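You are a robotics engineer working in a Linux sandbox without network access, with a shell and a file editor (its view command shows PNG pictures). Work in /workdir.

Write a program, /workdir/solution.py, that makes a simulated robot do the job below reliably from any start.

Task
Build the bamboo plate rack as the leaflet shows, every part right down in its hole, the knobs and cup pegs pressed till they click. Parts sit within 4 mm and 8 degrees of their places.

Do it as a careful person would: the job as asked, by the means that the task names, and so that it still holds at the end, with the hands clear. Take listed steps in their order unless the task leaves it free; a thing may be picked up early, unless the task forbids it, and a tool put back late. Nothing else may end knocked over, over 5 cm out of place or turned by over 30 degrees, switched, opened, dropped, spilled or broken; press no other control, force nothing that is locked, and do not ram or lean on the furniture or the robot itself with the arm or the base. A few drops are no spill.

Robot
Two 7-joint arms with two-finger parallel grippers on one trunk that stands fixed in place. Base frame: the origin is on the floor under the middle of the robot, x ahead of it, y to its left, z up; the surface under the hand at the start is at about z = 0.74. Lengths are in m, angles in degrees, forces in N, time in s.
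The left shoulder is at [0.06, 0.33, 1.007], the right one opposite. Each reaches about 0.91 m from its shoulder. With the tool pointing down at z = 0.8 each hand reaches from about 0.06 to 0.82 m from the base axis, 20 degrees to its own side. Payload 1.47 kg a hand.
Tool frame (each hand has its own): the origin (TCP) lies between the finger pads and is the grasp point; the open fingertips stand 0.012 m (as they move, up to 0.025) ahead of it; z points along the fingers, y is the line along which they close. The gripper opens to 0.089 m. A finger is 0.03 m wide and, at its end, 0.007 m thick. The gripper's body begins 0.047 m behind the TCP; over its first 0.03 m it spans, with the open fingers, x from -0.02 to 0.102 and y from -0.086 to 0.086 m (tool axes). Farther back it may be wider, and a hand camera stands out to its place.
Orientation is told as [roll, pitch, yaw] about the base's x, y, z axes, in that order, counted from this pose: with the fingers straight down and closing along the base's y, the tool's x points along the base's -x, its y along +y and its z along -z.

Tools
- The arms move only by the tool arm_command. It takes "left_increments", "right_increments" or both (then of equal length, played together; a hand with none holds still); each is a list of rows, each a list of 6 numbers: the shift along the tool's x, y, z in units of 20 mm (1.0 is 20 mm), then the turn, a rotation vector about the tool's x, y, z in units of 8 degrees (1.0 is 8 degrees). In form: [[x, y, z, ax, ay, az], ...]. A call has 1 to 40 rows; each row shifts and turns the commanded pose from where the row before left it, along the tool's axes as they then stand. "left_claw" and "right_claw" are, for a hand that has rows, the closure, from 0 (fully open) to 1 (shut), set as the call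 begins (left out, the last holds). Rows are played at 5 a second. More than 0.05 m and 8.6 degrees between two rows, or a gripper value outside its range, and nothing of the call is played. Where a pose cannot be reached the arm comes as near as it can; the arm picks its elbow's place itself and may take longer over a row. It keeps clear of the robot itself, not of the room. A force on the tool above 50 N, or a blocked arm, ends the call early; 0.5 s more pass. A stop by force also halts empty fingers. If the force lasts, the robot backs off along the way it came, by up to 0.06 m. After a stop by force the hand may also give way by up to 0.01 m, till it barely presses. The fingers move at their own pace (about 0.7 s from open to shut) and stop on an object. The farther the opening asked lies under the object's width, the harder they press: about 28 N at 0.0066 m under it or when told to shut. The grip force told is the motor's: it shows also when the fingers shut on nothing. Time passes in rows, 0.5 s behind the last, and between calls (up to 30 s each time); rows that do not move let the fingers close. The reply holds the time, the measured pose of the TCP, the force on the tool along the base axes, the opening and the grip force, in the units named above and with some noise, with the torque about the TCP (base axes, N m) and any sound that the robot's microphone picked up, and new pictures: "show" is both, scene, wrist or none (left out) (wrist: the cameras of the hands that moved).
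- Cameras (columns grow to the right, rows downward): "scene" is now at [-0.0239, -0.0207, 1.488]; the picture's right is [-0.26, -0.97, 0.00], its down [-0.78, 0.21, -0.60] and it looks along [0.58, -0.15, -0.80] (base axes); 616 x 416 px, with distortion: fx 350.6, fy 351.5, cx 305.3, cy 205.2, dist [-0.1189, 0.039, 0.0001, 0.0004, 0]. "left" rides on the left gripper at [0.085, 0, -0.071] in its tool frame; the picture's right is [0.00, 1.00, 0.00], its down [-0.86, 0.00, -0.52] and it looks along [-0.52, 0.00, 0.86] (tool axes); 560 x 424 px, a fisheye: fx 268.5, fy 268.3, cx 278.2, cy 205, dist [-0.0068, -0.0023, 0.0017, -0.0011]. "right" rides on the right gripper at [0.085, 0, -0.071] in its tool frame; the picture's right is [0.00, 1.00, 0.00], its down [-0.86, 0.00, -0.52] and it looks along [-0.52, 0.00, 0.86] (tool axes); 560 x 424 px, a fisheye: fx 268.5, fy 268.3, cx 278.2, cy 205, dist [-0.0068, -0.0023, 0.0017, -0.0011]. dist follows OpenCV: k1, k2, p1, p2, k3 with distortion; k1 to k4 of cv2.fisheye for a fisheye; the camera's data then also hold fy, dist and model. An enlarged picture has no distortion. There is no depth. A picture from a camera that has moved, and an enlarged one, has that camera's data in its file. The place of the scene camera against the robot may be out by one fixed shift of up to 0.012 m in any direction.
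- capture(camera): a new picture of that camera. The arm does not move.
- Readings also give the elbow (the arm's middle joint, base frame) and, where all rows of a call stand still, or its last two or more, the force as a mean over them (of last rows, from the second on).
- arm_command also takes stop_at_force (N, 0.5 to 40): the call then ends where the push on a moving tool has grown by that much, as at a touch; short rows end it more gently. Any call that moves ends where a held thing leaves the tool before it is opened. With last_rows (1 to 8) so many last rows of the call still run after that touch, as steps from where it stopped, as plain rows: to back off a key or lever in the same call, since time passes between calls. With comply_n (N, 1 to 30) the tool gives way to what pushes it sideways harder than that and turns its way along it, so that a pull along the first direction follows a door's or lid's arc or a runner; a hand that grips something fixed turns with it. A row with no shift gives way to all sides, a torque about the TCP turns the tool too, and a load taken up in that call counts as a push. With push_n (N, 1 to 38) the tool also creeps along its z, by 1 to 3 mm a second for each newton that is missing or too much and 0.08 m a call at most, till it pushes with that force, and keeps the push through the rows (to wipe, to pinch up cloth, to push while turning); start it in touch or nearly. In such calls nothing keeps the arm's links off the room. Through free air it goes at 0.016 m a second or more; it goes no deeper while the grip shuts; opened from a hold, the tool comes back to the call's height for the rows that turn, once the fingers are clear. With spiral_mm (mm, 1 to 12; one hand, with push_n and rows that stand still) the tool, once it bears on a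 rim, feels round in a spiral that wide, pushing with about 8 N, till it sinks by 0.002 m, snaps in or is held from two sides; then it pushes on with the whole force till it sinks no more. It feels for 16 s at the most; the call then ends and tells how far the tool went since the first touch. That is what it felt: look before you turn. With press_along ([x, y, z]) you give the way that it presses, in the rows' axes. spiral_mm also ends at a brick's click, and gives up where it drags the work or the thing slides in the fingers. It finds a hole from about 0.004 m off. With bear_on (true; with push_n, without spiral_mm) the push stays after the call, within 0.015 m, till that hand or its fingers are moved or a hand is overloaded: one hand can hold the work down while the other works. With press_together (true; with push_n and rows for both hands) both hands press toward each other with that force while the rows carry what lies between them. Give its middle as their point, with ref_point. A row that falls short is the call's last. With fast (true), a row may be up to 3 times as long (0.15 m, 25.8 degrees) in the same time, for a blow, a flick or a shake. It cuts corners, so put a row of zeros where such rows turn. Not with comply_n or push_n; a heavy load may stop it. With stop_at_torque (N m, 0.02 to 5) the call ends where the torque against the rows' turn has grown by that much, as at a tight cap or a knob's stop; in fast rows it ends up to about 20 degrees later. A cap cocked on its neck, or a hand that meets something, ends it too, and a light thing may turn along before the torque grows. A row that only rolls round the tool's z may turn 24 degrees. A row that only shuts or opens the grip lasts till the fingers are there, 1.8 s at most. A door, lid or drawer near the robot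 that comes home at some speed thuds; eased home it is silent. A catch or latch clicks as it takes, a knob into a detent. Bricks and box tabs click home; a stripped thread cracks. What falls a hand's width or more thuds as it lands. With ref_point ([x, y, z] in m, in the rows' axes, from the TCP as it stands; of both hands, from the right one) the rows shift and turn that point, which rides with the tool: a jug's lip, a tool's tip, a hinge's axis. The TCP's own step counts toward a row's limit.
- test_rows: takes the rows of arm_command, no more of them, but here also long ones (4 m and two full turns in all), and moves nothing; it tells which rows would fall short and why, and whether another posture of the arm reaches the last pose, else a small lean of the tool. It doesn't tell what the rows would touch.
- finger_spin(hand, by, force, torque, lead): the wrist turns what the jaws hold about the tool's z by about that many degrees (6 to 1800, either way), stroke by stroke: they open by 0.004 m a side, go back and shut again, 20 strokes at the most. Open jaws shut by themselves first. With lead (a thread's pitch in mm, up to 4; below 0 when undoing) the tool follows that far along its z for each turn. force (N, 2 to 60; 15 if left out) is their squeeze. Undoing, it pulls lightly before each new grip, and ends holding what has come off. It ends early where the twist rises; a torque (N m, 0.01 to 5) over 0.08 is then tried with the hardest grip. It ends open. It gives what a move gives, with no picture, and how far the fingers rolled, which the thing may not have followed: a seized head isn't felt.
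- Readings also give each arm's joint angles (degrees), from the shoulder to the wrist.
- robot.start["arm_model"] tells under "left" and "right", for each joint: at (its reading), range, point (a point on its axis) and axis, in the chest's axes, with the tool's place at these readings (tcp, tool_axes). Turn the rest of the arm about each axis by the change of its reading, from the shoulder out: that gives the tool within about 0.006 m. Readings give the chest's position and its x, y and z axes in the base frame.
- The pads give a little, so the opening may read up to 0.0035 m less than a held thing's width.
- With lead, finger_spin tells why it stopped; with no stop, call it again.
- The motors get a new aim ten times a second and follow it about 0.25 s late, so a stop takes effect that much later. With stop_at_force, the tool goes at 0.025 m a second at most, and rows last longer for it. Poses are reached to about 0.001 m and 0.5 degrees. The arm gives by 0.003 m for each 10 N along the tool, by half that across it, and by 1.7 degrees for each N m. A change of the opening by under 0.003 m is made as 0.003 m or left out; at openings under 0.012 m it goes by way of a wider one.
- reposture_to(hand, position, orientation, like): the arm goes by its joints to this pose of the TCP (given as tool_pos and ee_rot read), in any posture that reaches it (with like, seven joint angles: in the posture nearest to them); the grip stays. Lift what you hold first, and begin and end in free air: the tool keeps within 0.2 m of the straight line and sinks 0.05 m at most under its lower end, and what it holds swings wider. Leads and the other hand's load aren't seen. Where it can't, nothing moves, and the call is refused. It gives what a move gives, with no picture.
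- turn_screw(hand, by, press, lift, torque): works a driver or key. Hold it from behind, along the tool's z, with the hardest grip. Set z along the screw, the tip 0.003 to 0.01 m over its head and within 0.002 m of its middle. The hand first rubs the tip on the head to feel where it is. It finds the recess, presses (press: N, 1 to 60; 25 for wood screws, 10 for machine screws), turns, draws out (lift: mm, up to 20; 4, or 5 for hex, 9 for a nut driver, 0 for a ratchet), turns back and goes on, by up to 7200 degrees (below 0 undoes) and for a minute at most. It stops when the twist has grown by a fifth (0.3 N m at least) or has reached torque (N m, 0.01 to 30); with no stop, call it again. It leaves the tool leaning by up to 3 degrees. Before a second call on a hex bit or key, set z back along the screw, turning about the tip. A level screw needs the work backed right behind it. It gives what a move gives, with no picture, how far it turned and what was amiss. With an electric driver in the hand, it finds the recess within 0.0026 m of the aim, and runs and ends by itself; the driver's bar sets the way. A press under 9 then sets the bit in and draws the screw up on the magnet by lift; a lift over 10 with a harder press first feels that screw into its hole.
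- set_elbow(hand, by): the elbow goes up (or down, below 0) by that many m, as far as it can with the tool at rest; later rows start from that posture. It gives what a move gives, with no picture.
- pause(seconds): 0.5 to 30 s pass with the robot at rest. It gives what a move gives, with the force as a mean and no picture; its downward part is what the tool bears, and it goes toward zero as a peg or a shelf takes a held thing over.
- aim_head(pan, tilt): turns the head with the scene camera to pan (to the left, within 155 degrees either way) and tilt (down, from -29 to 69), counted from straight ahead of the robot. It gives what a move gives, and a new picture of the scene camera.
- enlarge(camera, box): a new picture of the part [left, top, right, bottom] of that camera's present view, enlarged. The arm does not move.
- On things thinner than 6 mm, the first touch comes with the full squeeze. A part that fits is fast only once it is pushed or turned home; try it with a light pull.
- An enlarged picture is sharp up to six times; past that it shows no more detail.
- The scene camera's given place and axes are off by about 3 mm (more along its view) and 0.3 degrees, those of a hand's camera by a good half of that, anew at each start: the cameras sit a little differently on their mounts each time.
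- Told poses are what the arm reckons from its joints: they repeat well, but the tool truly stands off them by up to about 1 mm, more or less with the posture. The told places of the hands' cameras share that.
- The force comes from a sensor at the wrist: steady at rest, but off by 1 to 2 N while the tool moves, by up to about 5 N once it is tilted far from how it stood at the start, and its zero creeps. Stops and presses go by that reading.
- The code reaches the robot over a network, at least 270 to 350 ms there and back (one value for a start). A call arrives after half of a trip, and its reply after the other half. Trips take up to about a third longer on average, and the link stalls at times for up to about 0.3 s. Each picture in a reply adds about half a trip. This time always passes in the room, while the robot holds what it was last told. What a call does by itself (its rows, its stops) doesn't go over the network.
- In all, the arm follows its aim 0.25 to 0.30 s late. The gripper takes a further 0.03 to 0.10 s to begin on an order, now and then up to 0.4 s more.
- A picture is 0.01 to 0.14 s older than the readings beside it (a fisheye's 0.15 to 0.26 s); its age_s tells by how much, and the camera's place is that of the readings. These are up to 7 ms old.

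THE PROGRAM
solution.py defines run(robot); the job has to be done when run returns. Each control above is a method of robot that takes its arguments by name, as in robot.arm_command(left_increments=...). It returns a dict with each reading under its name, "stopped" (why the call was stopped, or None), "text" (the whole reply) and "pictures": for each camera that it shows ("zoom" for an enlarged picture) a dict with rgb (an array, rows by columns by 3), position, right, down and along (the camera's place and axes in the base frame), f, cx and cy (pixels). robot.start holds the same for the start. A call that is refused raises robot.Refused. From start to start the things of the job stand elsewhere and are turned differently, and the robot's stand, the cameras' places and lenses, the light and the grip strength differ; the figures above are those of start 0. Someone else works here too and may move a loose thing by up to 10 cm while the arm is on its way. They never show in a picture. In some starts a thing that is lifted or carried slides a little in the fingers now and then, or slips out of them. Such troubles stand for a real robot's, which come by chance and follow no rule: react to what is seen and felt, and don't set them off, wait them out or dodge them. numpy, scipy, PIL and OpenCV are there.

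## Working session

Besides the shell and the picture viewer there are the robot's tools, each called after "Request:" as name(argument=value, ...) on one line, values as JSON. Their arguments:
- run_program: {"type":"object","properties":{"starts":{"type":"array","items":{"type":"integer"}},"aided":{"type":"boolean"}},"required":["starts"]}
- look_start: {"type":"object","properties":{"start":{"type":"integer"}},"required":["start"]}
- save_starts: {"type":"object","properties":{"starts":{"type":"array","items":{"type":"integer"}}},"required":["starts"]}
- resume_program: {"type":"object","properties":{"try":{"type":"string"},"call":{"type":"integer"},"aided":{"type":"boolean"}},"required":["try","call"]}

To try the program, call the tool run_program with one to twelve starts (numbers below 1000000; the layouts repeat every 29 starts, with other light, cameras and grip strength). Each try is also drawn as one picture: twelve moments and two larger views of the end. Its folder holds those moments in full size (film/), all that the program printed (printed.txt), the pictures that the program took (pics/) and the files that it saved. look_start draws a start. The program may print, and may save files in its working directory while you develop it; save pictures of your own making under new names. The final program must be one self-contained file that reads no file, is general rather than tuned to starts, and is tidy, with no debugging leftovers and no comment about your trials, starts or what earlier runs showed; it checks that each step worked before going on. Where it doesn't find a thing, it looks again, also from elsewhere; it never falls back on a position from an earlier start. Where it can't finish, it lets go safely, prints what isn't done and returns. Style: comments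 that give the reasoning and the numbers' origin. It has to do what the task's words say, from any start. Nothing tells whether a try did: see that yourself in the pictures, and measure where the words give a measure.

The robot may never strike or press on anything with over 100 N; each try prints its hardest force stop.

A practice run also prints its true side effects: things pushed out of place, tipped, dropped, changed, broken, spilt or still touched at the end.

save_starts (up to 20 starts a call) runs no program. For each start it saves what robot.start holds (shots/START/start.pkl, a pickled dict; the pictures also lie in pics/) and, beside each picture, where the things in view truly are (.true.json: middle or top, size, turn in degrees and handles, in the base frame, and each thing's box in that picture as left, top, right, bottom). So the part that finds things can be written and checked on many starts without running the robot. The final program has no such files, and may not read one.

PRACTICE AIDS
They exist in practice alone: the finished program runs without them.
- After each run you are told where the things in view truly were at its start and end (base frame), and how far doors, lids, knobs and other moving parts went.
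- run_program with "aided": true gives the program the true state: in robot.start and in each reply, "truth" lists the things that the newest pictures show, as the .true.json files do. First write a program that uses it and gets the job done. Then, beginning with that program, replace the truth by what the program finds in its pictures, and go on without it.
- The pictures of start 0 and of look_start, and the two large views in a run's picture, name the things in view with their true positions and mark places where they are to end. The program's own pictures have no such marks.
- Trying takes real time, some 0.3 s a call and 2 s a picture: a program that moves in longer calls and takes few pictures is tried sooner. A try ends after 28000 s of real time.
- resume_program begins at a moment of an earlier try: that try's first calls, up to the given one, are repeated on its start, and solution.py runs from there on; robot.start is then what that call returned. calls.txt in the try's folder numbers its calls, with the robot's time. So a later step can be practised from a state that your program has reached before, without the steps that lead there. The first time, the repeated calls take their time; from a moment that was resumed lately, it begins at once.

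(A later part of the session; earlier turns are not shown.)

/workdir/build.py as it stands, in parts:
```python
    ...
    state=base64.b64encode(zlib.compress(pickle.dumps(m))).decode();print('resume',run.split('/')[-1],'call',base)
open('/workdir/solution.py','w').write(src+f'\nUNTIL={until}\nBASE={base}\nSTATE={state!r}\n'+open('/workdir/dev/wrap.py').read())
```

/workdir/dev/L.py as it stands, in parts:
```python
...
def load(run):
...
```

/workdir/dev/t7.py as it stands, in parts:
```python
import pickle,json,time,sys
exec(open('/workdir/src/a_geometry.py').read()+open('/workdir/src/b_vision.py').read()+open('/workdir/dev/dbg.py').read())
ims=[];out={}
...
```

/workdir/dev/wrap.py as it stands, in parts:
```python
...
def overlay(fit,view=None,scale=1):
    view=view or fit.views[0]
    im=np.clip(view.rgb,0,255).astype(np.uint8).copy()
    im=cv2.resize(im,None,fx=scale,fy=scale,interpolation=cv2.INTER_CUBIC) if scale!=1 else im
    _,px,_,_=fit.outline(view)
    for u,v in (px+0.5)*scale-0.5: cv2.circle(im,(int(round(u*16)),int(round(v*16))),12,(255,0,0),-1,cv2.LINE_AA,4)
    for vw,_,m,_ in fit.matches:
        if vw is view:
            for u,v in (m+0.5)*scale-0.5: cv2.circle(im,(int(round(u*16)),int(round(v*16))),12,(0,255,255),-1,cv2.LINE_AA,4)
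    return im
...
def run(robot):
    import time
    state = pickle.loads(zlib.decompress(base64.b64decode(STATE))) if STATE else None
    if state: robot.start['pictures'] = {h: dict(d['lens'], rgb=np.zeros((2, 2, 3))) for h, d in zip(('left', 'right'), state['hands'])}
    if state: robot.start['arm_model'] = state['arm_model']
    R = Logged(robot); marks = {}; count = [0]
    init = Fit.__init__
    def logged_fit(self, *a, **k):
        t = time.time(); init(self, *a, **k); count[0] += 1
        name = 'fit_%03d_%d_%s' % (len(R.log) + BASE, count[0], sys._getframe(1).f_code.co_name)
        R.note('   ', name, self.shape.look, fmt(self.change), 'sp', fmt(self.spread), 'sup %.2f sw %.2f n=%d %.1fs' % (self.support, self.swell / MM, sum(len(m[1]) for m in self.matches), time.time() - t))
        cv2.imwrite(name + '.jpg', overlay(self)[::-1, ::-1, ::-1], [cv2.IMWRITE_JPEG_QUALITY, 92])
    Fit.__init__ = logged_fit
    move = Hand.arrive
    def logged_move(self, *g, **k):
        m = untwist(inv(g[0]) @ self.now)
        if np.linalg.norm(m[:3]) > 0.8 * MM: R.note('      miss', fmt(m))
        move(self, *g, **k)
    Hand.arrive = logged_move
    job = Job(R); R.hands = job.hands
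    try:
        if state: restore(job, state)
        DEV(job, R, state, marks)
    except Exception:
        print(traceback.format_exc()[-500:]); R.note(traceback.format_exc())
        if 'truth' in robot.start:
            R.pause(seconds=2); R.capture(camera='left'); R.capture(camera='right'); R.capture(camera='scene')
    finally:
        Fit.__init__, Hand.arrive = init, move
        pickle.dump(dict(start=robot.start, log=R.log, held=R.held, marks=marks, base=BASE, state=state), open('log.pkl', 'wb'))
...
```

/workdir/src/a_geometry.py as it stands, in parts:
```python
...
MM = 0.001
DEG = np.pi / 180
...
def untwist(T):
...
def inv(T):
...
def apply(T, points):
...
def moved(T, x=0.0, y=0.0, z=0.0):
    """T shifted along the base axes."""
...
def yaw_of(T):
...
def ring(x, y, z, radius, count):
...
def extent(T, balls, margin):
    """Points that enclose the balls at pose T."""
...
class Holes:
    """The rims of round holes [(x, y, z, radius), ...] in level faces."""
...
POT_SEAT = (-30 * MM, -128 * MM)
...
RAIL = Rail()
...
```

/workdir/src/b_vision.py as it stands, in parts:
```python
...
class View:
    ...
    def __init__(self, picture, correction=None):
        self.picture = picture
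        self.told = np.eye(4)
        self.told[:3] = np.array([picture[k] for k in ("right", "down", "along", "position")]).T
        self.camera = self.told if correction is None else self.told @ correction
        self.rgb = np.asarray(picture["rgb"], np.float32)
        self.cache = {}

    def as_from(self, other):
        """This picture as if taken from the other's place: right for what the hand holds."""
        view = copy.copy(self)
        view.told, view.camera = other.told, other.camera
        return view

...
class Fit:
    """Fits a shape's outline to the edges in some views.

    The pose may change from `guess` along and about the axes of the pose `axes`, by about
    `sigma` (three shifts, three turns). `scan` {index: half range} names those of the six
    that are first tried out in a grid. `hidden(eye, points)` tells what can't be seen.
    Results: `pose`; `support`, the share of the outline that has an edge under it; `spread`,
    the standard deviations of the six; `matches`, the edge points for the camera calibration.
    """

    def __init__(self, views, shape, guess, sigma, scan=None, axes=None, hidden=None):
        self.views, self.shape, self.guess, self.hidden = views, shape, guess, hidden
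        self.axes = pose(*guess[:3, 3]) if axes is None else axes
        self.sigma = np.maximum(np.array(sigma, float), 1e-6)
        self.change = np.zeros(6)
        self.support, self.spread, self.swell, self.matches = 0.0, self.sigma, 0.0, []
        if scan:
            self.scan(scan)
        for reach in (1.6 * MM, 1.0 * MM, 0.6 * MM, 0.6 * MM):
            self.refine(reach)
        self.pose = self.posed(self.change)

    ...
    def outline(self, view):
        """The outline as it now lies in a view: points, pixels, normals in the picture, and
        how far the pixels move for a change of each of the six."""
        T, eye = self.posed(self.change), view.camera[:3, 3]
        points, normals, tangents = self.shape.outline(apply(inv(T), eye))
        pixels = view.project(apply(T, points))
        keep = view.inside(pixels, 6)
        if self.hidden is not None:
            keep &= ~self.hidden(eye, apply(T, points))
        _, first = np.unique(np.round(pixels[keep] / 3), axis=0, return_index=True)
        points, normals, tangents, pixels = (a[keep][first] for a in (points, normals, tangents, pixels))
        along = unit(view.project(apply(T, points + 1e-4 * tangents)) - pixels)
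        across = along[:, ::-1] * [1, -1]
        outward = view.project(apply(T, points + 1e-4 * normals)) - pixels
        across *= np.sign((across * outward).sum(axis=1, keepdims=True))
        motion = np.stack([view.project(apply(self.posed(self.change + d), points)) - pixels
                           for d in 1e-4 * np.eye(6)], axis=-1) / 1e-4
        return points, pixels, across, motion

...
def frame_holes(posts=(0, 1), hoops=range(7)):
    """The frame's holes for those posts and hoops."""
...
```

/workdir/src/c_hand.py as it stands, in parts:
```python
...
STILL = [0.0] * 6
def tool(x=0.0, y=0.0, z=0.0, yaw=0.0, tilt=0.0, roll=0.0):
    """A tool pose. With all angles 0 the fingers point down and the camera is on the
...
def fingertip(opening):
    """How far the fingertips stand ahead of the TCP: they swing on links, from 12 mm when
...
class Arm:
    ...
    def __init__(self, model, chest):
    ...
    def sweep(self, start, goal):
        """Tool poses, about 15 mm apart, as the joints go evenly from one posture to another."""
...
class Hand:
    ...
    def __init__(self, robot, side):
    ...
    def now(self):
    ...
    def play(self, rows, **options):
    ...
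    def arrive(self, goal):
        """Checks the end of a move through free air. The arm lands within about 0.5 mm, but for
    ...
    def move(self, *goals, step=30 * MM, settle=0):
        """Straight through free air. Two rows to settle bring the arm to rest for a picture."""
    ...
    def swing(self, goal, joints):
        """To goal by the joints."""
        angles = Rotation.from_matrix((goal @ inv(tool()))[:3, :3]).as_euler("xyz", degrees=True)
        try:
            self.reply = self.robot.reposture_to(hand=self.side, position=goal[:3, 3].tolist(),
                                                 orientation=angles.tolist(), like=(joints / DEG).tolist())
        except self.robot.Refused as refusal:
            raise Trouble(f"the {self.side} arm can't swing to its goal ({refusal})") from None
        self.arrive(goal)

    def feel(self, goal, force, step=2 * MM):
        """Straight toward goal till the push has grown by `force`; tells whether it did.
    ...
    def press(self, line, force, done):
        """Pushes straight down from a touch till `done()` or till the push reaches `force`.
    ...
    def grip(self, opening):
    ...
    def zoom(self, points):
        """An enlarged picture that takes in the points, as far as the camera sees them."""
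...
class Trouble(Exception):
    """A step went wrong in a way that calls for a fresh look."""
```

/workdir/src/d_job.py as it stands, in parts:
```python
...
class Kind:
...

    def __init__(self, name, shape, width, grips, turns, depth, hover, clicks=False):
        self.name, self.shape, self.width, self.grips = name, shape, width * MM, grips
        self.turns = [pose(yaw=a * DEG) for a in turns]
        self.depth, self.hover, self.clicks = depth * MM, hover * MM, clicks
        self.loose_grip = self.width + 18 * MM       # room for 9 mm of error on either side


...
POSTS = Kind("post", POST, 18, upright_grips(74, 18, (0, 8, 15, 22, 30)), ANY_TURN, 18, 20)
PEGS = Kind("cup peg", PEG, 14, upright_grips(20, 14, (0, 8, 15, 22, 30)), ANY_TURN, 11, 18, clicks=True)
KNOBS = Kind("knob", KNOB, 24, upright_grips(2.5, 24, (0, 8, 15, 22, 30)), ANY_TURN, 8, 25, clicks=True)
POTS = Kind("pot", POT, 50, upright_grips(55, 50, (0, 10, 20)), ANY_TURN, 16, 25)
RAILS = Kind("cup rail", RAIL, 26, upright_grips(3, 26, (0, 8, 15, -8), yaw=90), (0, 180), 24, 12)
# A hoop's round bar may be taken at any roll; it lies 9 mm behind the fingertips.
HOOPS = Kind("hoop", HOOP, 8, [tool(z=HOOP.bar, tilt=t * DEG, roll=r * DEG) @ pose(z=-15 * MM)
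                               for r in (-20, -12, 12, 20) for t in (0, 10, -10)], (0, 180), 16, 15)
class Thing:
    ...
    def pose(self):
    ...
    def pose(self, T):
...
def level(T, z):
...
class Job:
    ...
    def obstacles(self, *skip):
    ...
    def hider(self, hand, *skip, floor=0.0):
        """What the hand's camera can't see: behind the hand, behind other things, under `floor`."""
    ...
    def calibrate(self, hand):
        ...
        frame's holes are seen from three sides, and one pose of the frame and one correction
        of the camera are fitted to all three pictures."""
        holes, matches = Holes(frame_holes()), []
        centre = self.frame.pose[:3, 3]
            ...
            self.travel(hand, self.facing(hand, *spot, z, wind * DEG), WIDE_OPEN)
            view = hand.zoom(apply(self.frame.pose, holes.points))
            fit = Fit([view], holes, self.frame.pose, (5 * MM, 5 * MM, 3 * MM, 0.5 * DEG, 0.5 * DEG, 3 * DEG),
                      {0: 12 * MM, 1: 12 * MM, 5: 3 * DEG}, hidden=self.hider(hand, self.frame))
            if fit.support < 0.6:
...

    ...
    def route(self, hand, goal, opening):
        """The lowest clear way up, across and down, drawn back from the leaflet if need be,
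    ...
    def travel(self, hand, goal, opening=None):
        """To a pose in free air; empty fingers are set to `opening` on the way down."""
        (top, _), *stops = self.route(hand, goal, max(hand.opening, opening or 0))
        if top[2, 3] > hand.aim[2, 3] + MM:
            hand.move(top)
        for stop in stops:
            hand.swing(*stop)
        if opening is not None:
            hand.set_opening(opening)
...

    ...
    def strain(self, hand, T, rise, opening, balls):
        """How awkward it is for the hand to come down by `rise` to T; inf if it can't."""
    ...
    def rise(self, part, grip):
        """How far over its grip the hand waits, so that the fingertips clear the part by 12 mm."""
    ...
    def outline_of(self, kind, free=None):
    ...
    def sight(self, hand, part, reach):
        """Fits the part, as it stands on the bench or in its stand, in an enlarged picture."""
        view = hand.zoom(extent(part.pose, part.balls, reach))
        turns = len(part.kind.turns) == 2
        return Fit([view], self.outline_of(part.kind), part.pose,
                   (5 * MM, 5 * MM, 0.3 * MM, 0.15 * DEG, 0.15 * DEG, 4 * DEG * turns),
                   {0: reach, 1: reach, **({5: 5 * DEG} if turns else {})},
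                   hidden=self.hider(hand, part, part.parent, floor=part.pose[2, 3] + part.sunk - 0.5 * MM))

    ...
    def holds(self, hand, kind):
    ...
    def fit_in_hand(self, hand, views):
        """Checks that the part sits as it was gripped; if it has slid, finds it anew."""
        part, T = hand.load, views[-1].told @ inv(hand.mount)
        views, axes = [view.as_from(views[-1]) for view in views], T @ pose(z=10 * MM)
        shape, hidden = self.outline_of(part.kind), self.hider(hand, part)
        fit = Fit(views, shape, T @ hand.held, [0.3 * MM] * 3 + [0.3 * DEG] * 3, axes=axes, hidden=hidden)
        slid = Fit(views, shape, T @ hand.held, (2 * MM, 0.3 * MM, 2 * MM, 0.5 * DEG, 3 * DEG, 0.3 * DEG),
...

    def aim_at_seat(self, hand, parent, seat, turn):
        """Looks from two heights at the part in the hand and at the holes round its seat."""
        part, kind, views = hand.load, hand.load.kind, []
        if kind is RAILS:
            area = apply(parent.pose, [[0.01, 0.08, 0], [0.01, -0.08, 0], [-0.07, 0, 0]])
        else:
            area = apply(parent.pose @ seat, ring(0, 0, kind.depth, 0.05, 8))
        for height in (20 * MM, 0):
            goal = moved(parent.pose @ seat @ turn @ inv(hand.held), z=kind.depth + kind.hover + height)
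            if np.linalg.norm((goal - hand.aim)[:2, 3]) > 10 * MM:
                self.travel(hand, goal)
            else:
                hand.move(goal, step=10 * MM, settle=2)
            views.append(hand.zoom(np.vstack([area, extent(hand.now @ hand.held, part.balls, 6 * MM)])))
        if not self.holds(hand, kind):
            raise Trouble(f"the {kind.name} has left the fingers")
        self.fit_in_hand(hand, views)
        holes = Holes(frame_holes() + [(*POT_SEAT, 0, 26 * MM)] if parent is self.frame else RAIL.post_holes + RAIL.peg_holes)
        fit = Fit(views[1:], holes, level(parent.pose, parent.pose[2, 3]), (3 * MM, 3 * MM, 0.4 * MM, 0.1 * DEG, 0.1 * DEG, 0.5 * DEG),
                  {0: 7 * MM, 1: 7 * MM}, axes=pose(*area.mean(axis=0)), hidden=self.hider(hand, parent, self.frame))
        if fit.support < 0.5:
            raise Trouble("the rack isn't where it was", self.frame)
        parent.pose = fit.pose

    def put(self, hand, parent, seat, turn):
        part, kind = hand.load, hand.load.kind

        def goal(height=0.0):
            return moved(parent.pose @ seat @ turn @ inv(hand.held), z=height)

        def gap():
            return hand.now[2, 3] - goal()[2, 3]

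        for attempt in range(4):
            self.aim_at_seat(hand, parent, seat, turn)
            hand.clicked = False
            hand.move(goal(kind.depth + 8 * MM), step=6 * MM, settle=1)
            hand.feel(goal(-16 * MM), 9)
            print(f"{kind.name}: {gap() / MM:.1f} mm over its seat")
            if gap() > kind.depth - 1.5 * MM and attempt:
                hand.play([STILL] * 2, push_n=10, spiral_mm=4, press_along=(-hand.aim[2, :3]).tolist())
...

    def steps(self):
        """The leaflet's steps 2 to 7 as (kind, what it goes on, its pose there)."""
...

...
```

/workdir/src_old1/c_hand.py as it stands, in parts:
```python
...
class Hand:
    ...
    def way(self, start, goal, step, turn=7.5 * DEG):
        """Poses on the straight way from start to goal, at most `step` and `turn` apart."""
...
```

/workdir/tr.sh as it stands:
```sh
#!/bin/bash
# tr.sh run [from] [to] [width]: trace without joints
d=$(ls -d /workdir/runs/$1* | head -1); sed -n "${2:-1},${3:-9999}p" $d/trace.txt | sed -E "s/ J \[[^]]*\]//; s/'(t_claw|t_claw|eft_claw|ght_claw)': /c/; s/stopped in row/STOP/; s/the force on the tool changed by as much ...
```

View /workdir/v/a.png

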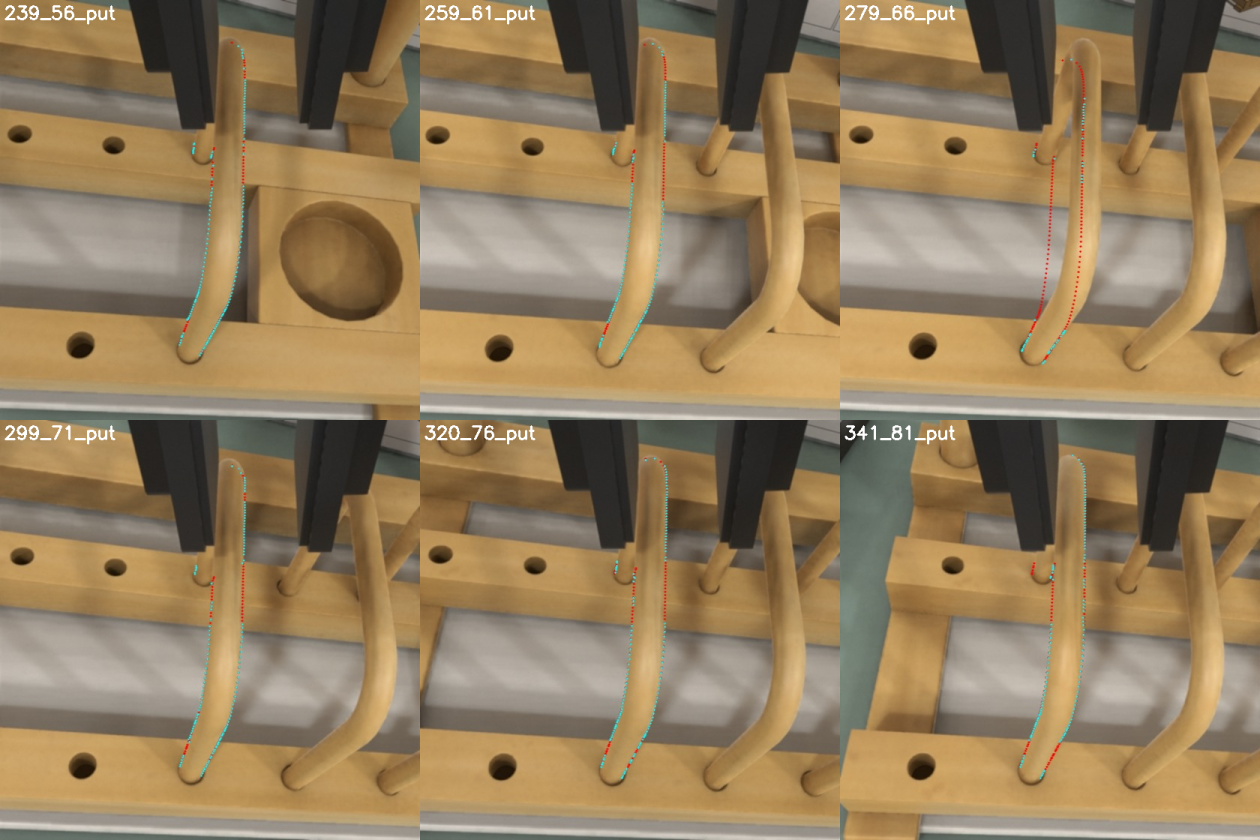

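```bash
cd /workdir && python3 - <<'E'
p='src/c_hand.py';s=open(p).read()
s=s.replace('''        except self.robot.Refused as refusal:
            raise Trouble(f"the {self.side} arm can't swing to its goal ({refusal})") from None
        self.arrive(goal)''','''        except self.robot.Refused:        # then the same way by rows
            self.move(*self.arm.sweep(self.joints, joints)[1:-1], goal)
        self.arrive(goal)''')
open(p,'w').write(s)
p='src/d_job.py';s=open(p).read()
s=s.replace('''        (top, _), *stops = self.route(hand, goal, max(hand.opening, opening or 0))
        if top[2, 3] > hand.aim[2, 3] + MM:
            hand.move(top)
        for stop in stops:
            hand.swing(*stop)
''','''        way = untwist(goal @ inv(hand.aim))
        if np.linalg.norm((goal - hand.aim)[:2, 3]) > 15 * MM or np.linalg.norm(way[3:]) > 10 * DEG:
            (top, _), *stops = self.route(hand, goal, max(hand.opening, opening or 0))
            if top[2, 3] > hand.aim[2, 3] + MM:
                hand.move(top)
            for stop in stops:
                hand.swing(*stop)
''')
i=s.index("    def aim_at_seat(")
j=s.index("    def steps(self):")
s=s[:i]+'''    def aim_at_seat(self, hand, parent, seat, turn):
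        """Looks from two heights at the part in the hand and at the holes round its seat."""
        part, kind, views = hand.load, hand.load.kind, []
        holes = Holes(frame_holes() + [(*POT_SEAT, 0, 26 * MM)] if parent is self.frame else RAIL.post_holes + RAIL.peg_holes)
        if kind is RAILS:
            area = np.array([[0.01, 0.08, 0], [0.01, -0.08, 0], [-0.07, 0, 0]])
        else:
            area = np.vstack([ring(*seat[:2, 3], seat[2, 3] + kind.depth, 0.03, 8),
                              holes.points[np.linalg.norm(holes.points[:, :2] - seat[:2, 3], axis=1) < 0.075]])
        area = apply(parent.pose, area)
        for height in (25 * MM, 0):
            self.travel(hand, moved(parent.pose @ seat @ turn @ inv(hand.held), z=kind.depth + kind.hover + height))
            views.append(hand.zoom(np.vstack([area, extent(hand.now @ hand.held, part.balls, 6 * MM)])))
            views[-1].hidden = self.hider(hand, parent, self.frame)
        if not self.holds(hand, kind):
            raise Trouble(f"the {kind.name} has left the fingers")
        self.fit_in_hand(hand, views)
        fit = Fit(views, holes, level(parent.pose, parent.pose[2, 3]), (3 * MM, 3 * MM, 0.4 * MM, 0.1 * DEG, 0.1 * DEG, 0.5 * DEG),
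                  {0: 7 * MM, 1: 7 * MM}, axes=pose(*area.mean(axis=0)))
        if fit.support < 0.5:
            raise Trouble("the rack isn't where it was", self.frame)
        parent.pose = fit.pose

    def put(self, hand, parent, seat, turn):
        part, kind = hand.load, hand.load.kind

        def goal(height=0.0):
            return moved(parent.pose @ seat @ turn @ inv(hand.held), z=height)

        def gap():
            return hand.now[2, 3] - goal()[2, 3]

        for attempt in range(4):
            self.aim_at_seat(hand, parent, seat, turn)
            hand.clicked = False
            hand.move(goal(kind.depth + 8 * MM), step=6 * MM, settle=1)
            hand.feel(goal(-16 * MM), 9)
            if gap() > kind.depth - 1.5 * MM and attempt:
                hand.play([STILL] * 2, push_n=10, spiral_mm=4, press_along=(-hand.aim[2, :3]).tolist())
                hand.aim = hand.now
                print(f"  spiral: {gap() / MM:.1f} mm over its seat")
            if gap() < kind.depth - 3 * MM:
                break
            print(f"{kind.name}: {gap() / MM:.1f} mm over its seat")
            hand.move(moved(hand.aim, z=kind.depth + kind.hover - gap()), step=4 * MM)
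        else:
            raise Trouble(f"the {kind.name} doesn't go in")
        if kind.clicks:
            hand.press(goal(), 20, lambda: hand.clicked or gap() < -1.5 * MM)
        home = hand.clicked if kind.clicks else abs(gap()) < 1.6 * MM
        if not home:
            print(f"  {kind.name} not home {gap() / MM:.1f}")
        rest = goal()
        part.parent, part.sunk, part.local, part.seated = parent, kind.depth, seat @ turn, True
        hand.load = None
        hand.grip(kind.width + 10 * MM)
        hand.move(moved(rest, z=self.rise(part, inv(hand.held))), step=12 * MM, settle=3)
        if not (self.stands(hand, part) and home) and not self.push_home(hand, part, hand.clicked):
            raise Trouble(f"the {kind.name} isn't right down")

    def stands(self, hand, part):
        """Whether a picture shows the part in its seat. Its play lets it lean by up to 4 degrees."""
        kind, view = part.kind, hand.zoom(extent(part.pose, part.balls, 6 * MM))
        rim = part.pose @ pose(z=0 if kind in (RAILS, KNOBS) else kind.depth)
        view.hidden = self.hider(hand, part, part.parent, self.frame, floor=rim[2, 3] - 0.5 * MM)
        leans = {POSTS: (3, 4), HOOPS: (3,), PEGS: (3, 4)}.get(kind, ())
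        fit = Fit([view], self.outline_of(kind), part.pose, (MM, MM, MM, 2 * DEG, 2 * DEG, 0.3 * DEG),
                  {k: 4 * DEG for k in leans} or {0: 2 * MM, 1: 2 * MM}, axes=rim)
        if fit.support < 0.55:
            print(f"  {kind.name} check: {fit.support:.2f}")
        return fit.support > 0.5

    def push_home(self, hand, part, clicked):
        """Presses a seated part down with the fingertips; tells whether it is then home.

        The pads alone hold only about 14 N along a part, and a knob takes more.
        """
        kind, balls = part.kind, self.obstacles(part, part.parent)
        top = part.pose @ pose(z=kind.shape.height)
        goal = min((top @ turn @ push for push in kind.pushes for turn in kind.turns),
                   key=lambda T: self.strain(hand, moved(T, z=MM), 30 * MM, kind.span, balls)
                   + 0.3 * np.linalg.norm(untwist(T @ inv(hand.aim))[3:]))
        above = moved(goal, z=kind.depth + 8 * MM)
        self.travel(hand, moved(above, z=12 * MM), kind.span)
        hand.grip(kind.span)
        hand.clicked = clicked
        if hand.feel(moved(goal, z=-8 * MM), 4):
            print(f"  touch {(hand.now[2, 3] - goal[2, 3]) / MM:.1f}", end="")
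            hand.press(goal, 35 if kind.clicks else 12, lambda: kind.clicks and hand.clicked)
        height = hand.now[2, 3] - goal[2, 3]
        print(f"  pushed {height / MM:.1f}", hand.clicked)
        hand.move(above, step=6 * MM)
        return abs(height) < 2.5 * MM and (hand.clicked or not kind.clicks)

'''+s[j:]
s=s.replace('''        views, axes = [view.as_from(views[-1]) for view in views], T @ pose(z=10 * MM)
        shape, hidden = self.outline_of(part.kind), self.hider(hand, part)
''','''        views = [view.as_from(views[-1], self.hider(hand, part)) for view in views]
        shape, axes = self.outline_of(part.kind), T @ pose(z=10 * MM)
''').replace("axes=axes, hidden=hidden)","axes=axes)")
s=s.replace('''        view = hand.zoom(extent(part.pose, part.balls, reach))
''','''        view = hand.zoom(extent(part.pose, part.balls, reach))
        view.hidden = self.hider(hand, part, part.parent, floor=part.pose[2, 3] + part.sunk - 0.5 * MM)
''').replace('''**({5: 5 * DEG} if turns else {})},
                   hidden=self.hider(hand, part, part.parent, floor=part.pose[2, 3] + part.sunk - 0.5 * MM))''','''**({5: 5 * DEG} if turns else {})})''')
s=s.replace('''            view = hand.zoom(apply(self.frame.pose, holes.points))
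''','''            view = hand.zoom(apply(self.frame.pose, holes.points))
            view.hidden = self.hider(hand, self.frame)
''').replace(", 5: 3 * DEG}, hidden=self.hider(hand, self.frame))",", 5: 3 * DEG})")
s=s.replace('''    def __init__(self, name, shape, width, grips, turns, depth, hover, clicks=False):''','''    def __init__(self, name, shape, width, grips, turns, depth, hover, clicks=False, span=0):''')
s=s.replace('''        self.loose_grip = self.width''','''        # To push on its top the fingers are `span` apart; when tilted they push with their lowest edge.
        self.span = span * MM
        self.pushes = [tool(tilt=t * DEG, yaw=yaw_of(grips[0] @ inv(tool()))) @ pose(x=-13 * MM * np.sign(t), z=-fingertip(self.span))
                       for t in (0, 8, 15, 22)]
        self.loose_grip = self.width''')
s=s.replace("ANY_TURN, 16, 25)\nRAILS","ANY_TURN, 16, 25, span=42)\nRAILS")
open(p,'w').write(s)
p='src/b_vision.py';s=open(p).read()
s=s.replace('''    def as_from(self, other):''','''    def as_from(self, other, hidden):''').replace("view.told, view.camera = other.told, other.camera","view.told, view.camera, view.hidden = other.told, other.camera, hidden")
s=s.replace('''        self.cache = {}
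''','''        self.cache = {}
        self.hidden = None                # if set: hidden(eye, points) tells which can't be seen
''')
s=s.replace(" `hidden(eye, points)` tells what can't be seen.","").replace("scan=None, axes=None, hidden=None):\n        self.views, self.shape, self.guess, self.hidden = views, shape, guess, hidden","scan=None, axes=None):\n        self.views, self.shape, self.guess = views, shape, guess")
s=s.replace('''        if self.hidden is not None:
            keep &= ~self.hidden(eye, apply(T, points))''','''        if view.hidden is not None:
            keep &= ~view.hidden(eye, apply(T, points))''')
open(p,'w').write(s)
p='dev/wrap.py';s=open(p).read()
s=s.replace("print(traceback.format_exc()[-500:]);","print(traceback.format_exc().strip().split('\\n')[-1][-200:]);")
s=s.replace("view=view or fit.views[0]","view=view or fit.views[-1]")
open(p,'w').write(s)
E
grep -n "hidden" src/d_job.py | cut -c1-160; cat > dev/t13.py <<'E'
exec(open('/workdir/dev/L.py').read())
for T in KNOBS.pushes+HOOPS.pushes[:1]+RAILS.pushes[:2]:
    c=apply(T,[[x*MM,0,fingertip(0)] for x in (-15,0,15)])/MM;print(np.round(c,1).tolist())
E
python3 dev/t13.py; python3 build.py 9 014_start11 3
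```

```text
96:        def hidden(eye, points):
107:        return hidden
156:            view.hidden = self.hider(hand, self.frame)
275:        view.hidden = self.hider(hand, part, part.parent, floor=part.pose[2, 3] + part.sunk - 0.5 * MM)
335:            views[-1].hidden = self.hider(hand, parent, self.frame)
386:        view.hidden = self.hider(hand, part, part.parent, self.frame, floor=rim[2, 3] - 0.5 * MM)
[[15.0, 0.0, 0.0], [0.0, 0.0, 0.0], [-15.0, 0.0, 0.0]]
[[27.7, 0.0, 3.9], [12.9, 0.0, 1.8], [-2.0, 0.0, -0.3]]
[[27.0, 0.0, 7.2], [12.6, 0.0, 3.4], [-1.9, 0.0, -0.5]]
[[26.0, 0.0, 10.5], [12.1, 0.0, 4.9], [-1.9, 0.0, -0.7]]
[[15.0, 0.0, 0.0], [0.0, 0.0, 0.0], [-15.0, 0.0, 0.0]]
[[0.0, 15.0, 0.0], [0.0, 0.0, 0.0], [-0.0, -15.0, 0.0]]
[[0.0, 27.7, 3.9], [0.0, 12.9, 1.8], [-0.0, -2.0, -0.3]]
resume 014_start11 call 98
```

Request:
resume_program(try="014_start11", call=98, aided=true)

```text
start 11: the program ran to its end; ended at 352 s after 84 calls; force stops 0; side effects: none; picture: runs/016_start11/film.png
truly, at the start (base frame, m): plate rack frame middle [0.537, -0.017, 0.758], turned -93.0 degrees; plate hoop middle [0.394, 0.259, 0.791], turned 8.0 degrees; plate hoop middle [0.433, 0.265, 0.791], turned 8.0 degrees; plate hoop middle [0.473, 0.271, 0.791], turned 8.0 degrees; plate hoop middle [0.512, 0.277, 0.791], turned 8.0 degrees; plate hoop middle [0.552, 0.282, 0.791], turned 8.0 degrees; plate hoop middle [0.592, 0.288, 0.791], turned 8.0 degrees; plate hoop middle [0.631, 0.294, 0.791], turned 8.0 degrees; cup rail middle [0.361, 0.022, 0.748], turned -73.0 degrees; rack post middle [0.557, -0.266, 0.813], turned -72.0 degrees; rack post middle [0.576, -0.323, 0.813], turned -72.0 degrees; spoon pot middle [0.344, -0.311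, 0.782], turned 107.0 degrees; post knob middle [0.334, -0.203, 0.751], turned -49.0 degrees; post knob middle [0.415, -0.43, 0.751], turned 71.0 degrees; cup peg middle [0.5, -0.284, 0.787], turned -72.0 degrees; cup peg middle [0.518, -0.342, 0.787], turned -72.0 degrees
truly, at the end (base frame, m): plate rack frame middle [0.537, -0.017, 0.758], turned -93.0 degrees; plate hoop middle [0.394, 0.259, 0.791], turned 8.0 degrees; plate hoop middle [0.433, 0.265, 0.791], turned 8.0 degrees; plate hoop middle [0.473, 0.271, 0.791], turned 8.0 degrees; plate hoop middle [0.512, 0.277, 0.791], turned 8.0 degrees; plate hoop middle [0.552, 0.282, 0.791], turned 8.0 degrees; plate hoop middle [0.592, 0.288, 0.791], turned 8.0 degrees; plate hoop middle [0.631, 0.294, 0.791], turned 8.0 degrees; cup rail middle [0.609, -0.022, 0.876], turned -94.0 degrees; rack post middle [0.618, 0.128, 0.825], turned -34.0 degrees; rack post middle [0.6, -0.171, 0.825], turned -124.0 degrees; spoon pot middle [0.344, -0.311, 0.782], turned 107.0 degrees; post knob middle [0.618, 0.128, 0.895], turned 57.0 degrees; post knob middle [0.6, -0.171, 0.895], turned 26.0 degrees; cup peg middle [0.5, -0.284, 0.787], turned -72.0 degrees; cup peg middle [0.443, -0.302, 0.787], turned -72.0 degrees
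  knob not home 0.6
  touch 2.7  pushed 1.5 True
  knob not home 0.2
  touch 3.9  pushed 2.6 True
the knob isn't right down
<run_path>.Trouble: the knob isn't right down
```

```bash
cd /workdir && n=$(grep -n "==== step 4" runs/016_start11/trace.txt | cut -d: -f1); ./tr.sh 016 $((n+20)) $((n+52)) 150
```

```text
153 t=305.8 r n=3 [0.619,0.1275,0.9154] [-0.2,-14.9,12.7] F [0.4,0.6,3.4] w 0.0231 21.7 c1.0 
154 t=307.3 r n=3 [0.6193,0.1273,0.9152] [-0.1,-15.0,12.6] F [0.4,0.6,5.2] w 0.0231 21.9 c1.0 
155 t=308.8 r n=3 [0.619,0.128,0.9151] [0.2,-15.5,13.1] F [0.5,0.6,7.7] w 0.0231 22.4 c1.0 
156 t=310.3 r n=3 [0.6192,0.128,0.915] [-0.2,-15.4,12.7] F [0.6,0.8,9.7] w 0.0231 21.9 c1.0 
157 t=311.8 r n=3 [0.6194,0.128,0.915] [0.1,-15.1,12.6] F [0.3,0.4,11.5] w 0.0231 22.2 c1.0 
158 t=313.2 r n=3 [0.6189,0.1275,0.9142] [0.2,-15.2,12.6] F [0.5,0.3,12.9] w 0.0231 22.1 c1.0 
159 t=314.7 r n=3 [0.6187,0.1284,0.9129] [0.0,-15.3,12.7] F [0.6,0.2,14.0] w 0.0231 21.8 c1.0 
160 t=316.2 r n=3 [0.6187,0.1279,0.9129] [0.0,-15.3,12.7] F [0.4,0.9,17.2] w 0.0231 21.6 c1.0 
161 t=317.8 r n=3 [0.6188,0.1279,0.9128] [0.0,-15.4,12.6] F [0.3,1.1,19.0] w 0.0231 21.8 c1.0 
162 t=319.3 r n=3 [0.6194,0.1284,0.9128] [-0.2,-15.2,13.2] F [-0.1,0.9,20.8] w 0.0231 22.3 c1.0 
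163 t=321.3 r n=6 [0.6198,0.1283,0.9132] [0.0,-15.0,12.6] F [0.3,0.4,2.5] w 0.0231 22.1 c1.0 
164 t=323.0 r n=3 [0.6197,0.1285,0.913] [0.0,-15.0,12.6] F [0.4,1.2,2.0] w 0.0337 0.0 c0.62 
165 t=325.1 r n=6 [0.6194,0.1287,0.9464] [0.0,-15.0,12.6] F [0.7,0.4,-0.5] w 0.0337 0.1 c0.62 
      miss [0.24 0.63 0.64 | -0.04 0.08 0.14]
166 enlarge camera: right,box: [232,161,322,251] 
    fit_166_10_stands knob [1.41 0.84 1.46 | -0.04 -2.66 0.00] sp [0.62 0.06 0.61 | 0.33 0.91 0.30] sup 0.88 sw -0.08 n=271 0.1s
167 t=327.8 r n=4 [0.6228,0.1294,0.9606] [-0.1,-22.0,12.6] F [1.0,0.5,-0.8] w 0.0 17.8 c1.0 
168 t=329.3 r n=3 [0.6228,0.1294,0.9605] [-0.1,-22.0,12.6] F [1.0,0.5,-0.8] w 0.0 17.8 c1.0 
169 t=333.2 r n=18 [0.6238,0.1295,0.9366] [-0.1,-22.0,12.6] F [0.7,0.7,0.4] w 0.0 16.0 at_force: 4,c1.0 STOP 16 (right hand): 
170 t=334.7 r n=3 [0.6215,0.1288,0.9365] [0.0,-22.1,12.6] F [0.7,0.6,3.0] w 0.0 16.0 c1.0 
171 t=336.2 r n=3 [0.6217,0.1285,0.9365] [0.1,-22.4,13.1] F [0.6,0.6,4.4] w 0.0 15.8 c1.0 
172 t=337.8 r n=3 [0.622,0.1284,0.936] [0.1,-22.1,12.6] F [0.7,0.7,6.8] w 0.0 16.2 c1.0 
173 t=339.2 r n=3 [0.622,0.1289,0.9359] [0.2,-22.4,12.5] F [0.7,0.6,9.6] w 0.0 15.9 c1.0 
174 t=340.7 r n=3 [0.6221,0.1284,0.9358] [-0.2,-22.2,12.7] F [1.1,0.9,11.5] w 0.0 15.8 c1.0 
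175 t=342.2 r n=3 [0.6223,0.1289,0.9356] [0.3,-22.0,12.5] F [1.1,0.4,14.0] w 0.0 15.8 c1.0 
176 t=343.8 r n=3 [0.6216,0.1288,0.9349] [0.1,-22.1,13.2] F [1.0,0.6,14.9] w 0.0 15.9 c1.0 heard: snap
177 t=345.6 r n=5 [0.6237,0.1293,0.9353] [0.0,-21.9,12.8] F [0.5,0.4,1.9] w 0.0 16.0 c1.0 
      miss [-1.45 0.14 0.15 | -0.05 0.10 -0.06]
178 t=347.3 r n=3 [0.6229,0.13,0.9485] [-0.1,-21.9,12.8] F [0.6,0.6,-0.7] w 0.0 18.1 c1.0 
      miss [-0.65 1.00 0.47 | 0.05 0.10 -0.06]
Traceback (most recent call last):
  File "solution.py",line 1358,in run
    DEV(job,R,state,marks)
```

```bash
cd /workdir && python3 - <<'E'
p='src/d_job.py';s=open(p).read()
s=s.replace("@ pose(x=-13 * MM * np.sign(t), z=-fingertip(self.span))","@ pose(x=-15 * MM * np.sign(t), z=-fingertip(self.span) - MM)")
s=s.replace('''        if kind.clicks:
            hand.press(goal(), 20''','''        if kind is PEGS:
            hand.press(goal(), 20''')
s=s.replace("return abs(height) < 2.5 * MM and (hand.clicked or not kind.clicks)","return hand.clicked if kind.clicks else abs(height) < 2.5 * MM")
s=s.replace('''        if not home:
            print''','''        if not home and kind is not KNOBS:
            print''')
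s=s.replace('''            print(f"  touch {(hand.now[2, 3] - goal[2, 3]) / MM:.1f}", end="")
''','').replace('''print(f"  pushed {height / MM:.1f}", hand.clicked)''','''print(f"  {kind.name} pushed {height / MM:.1f}", hand.clicked)''')
open(p,'w').write(s)
E
python3 build.py
```

```text
(no output)
```

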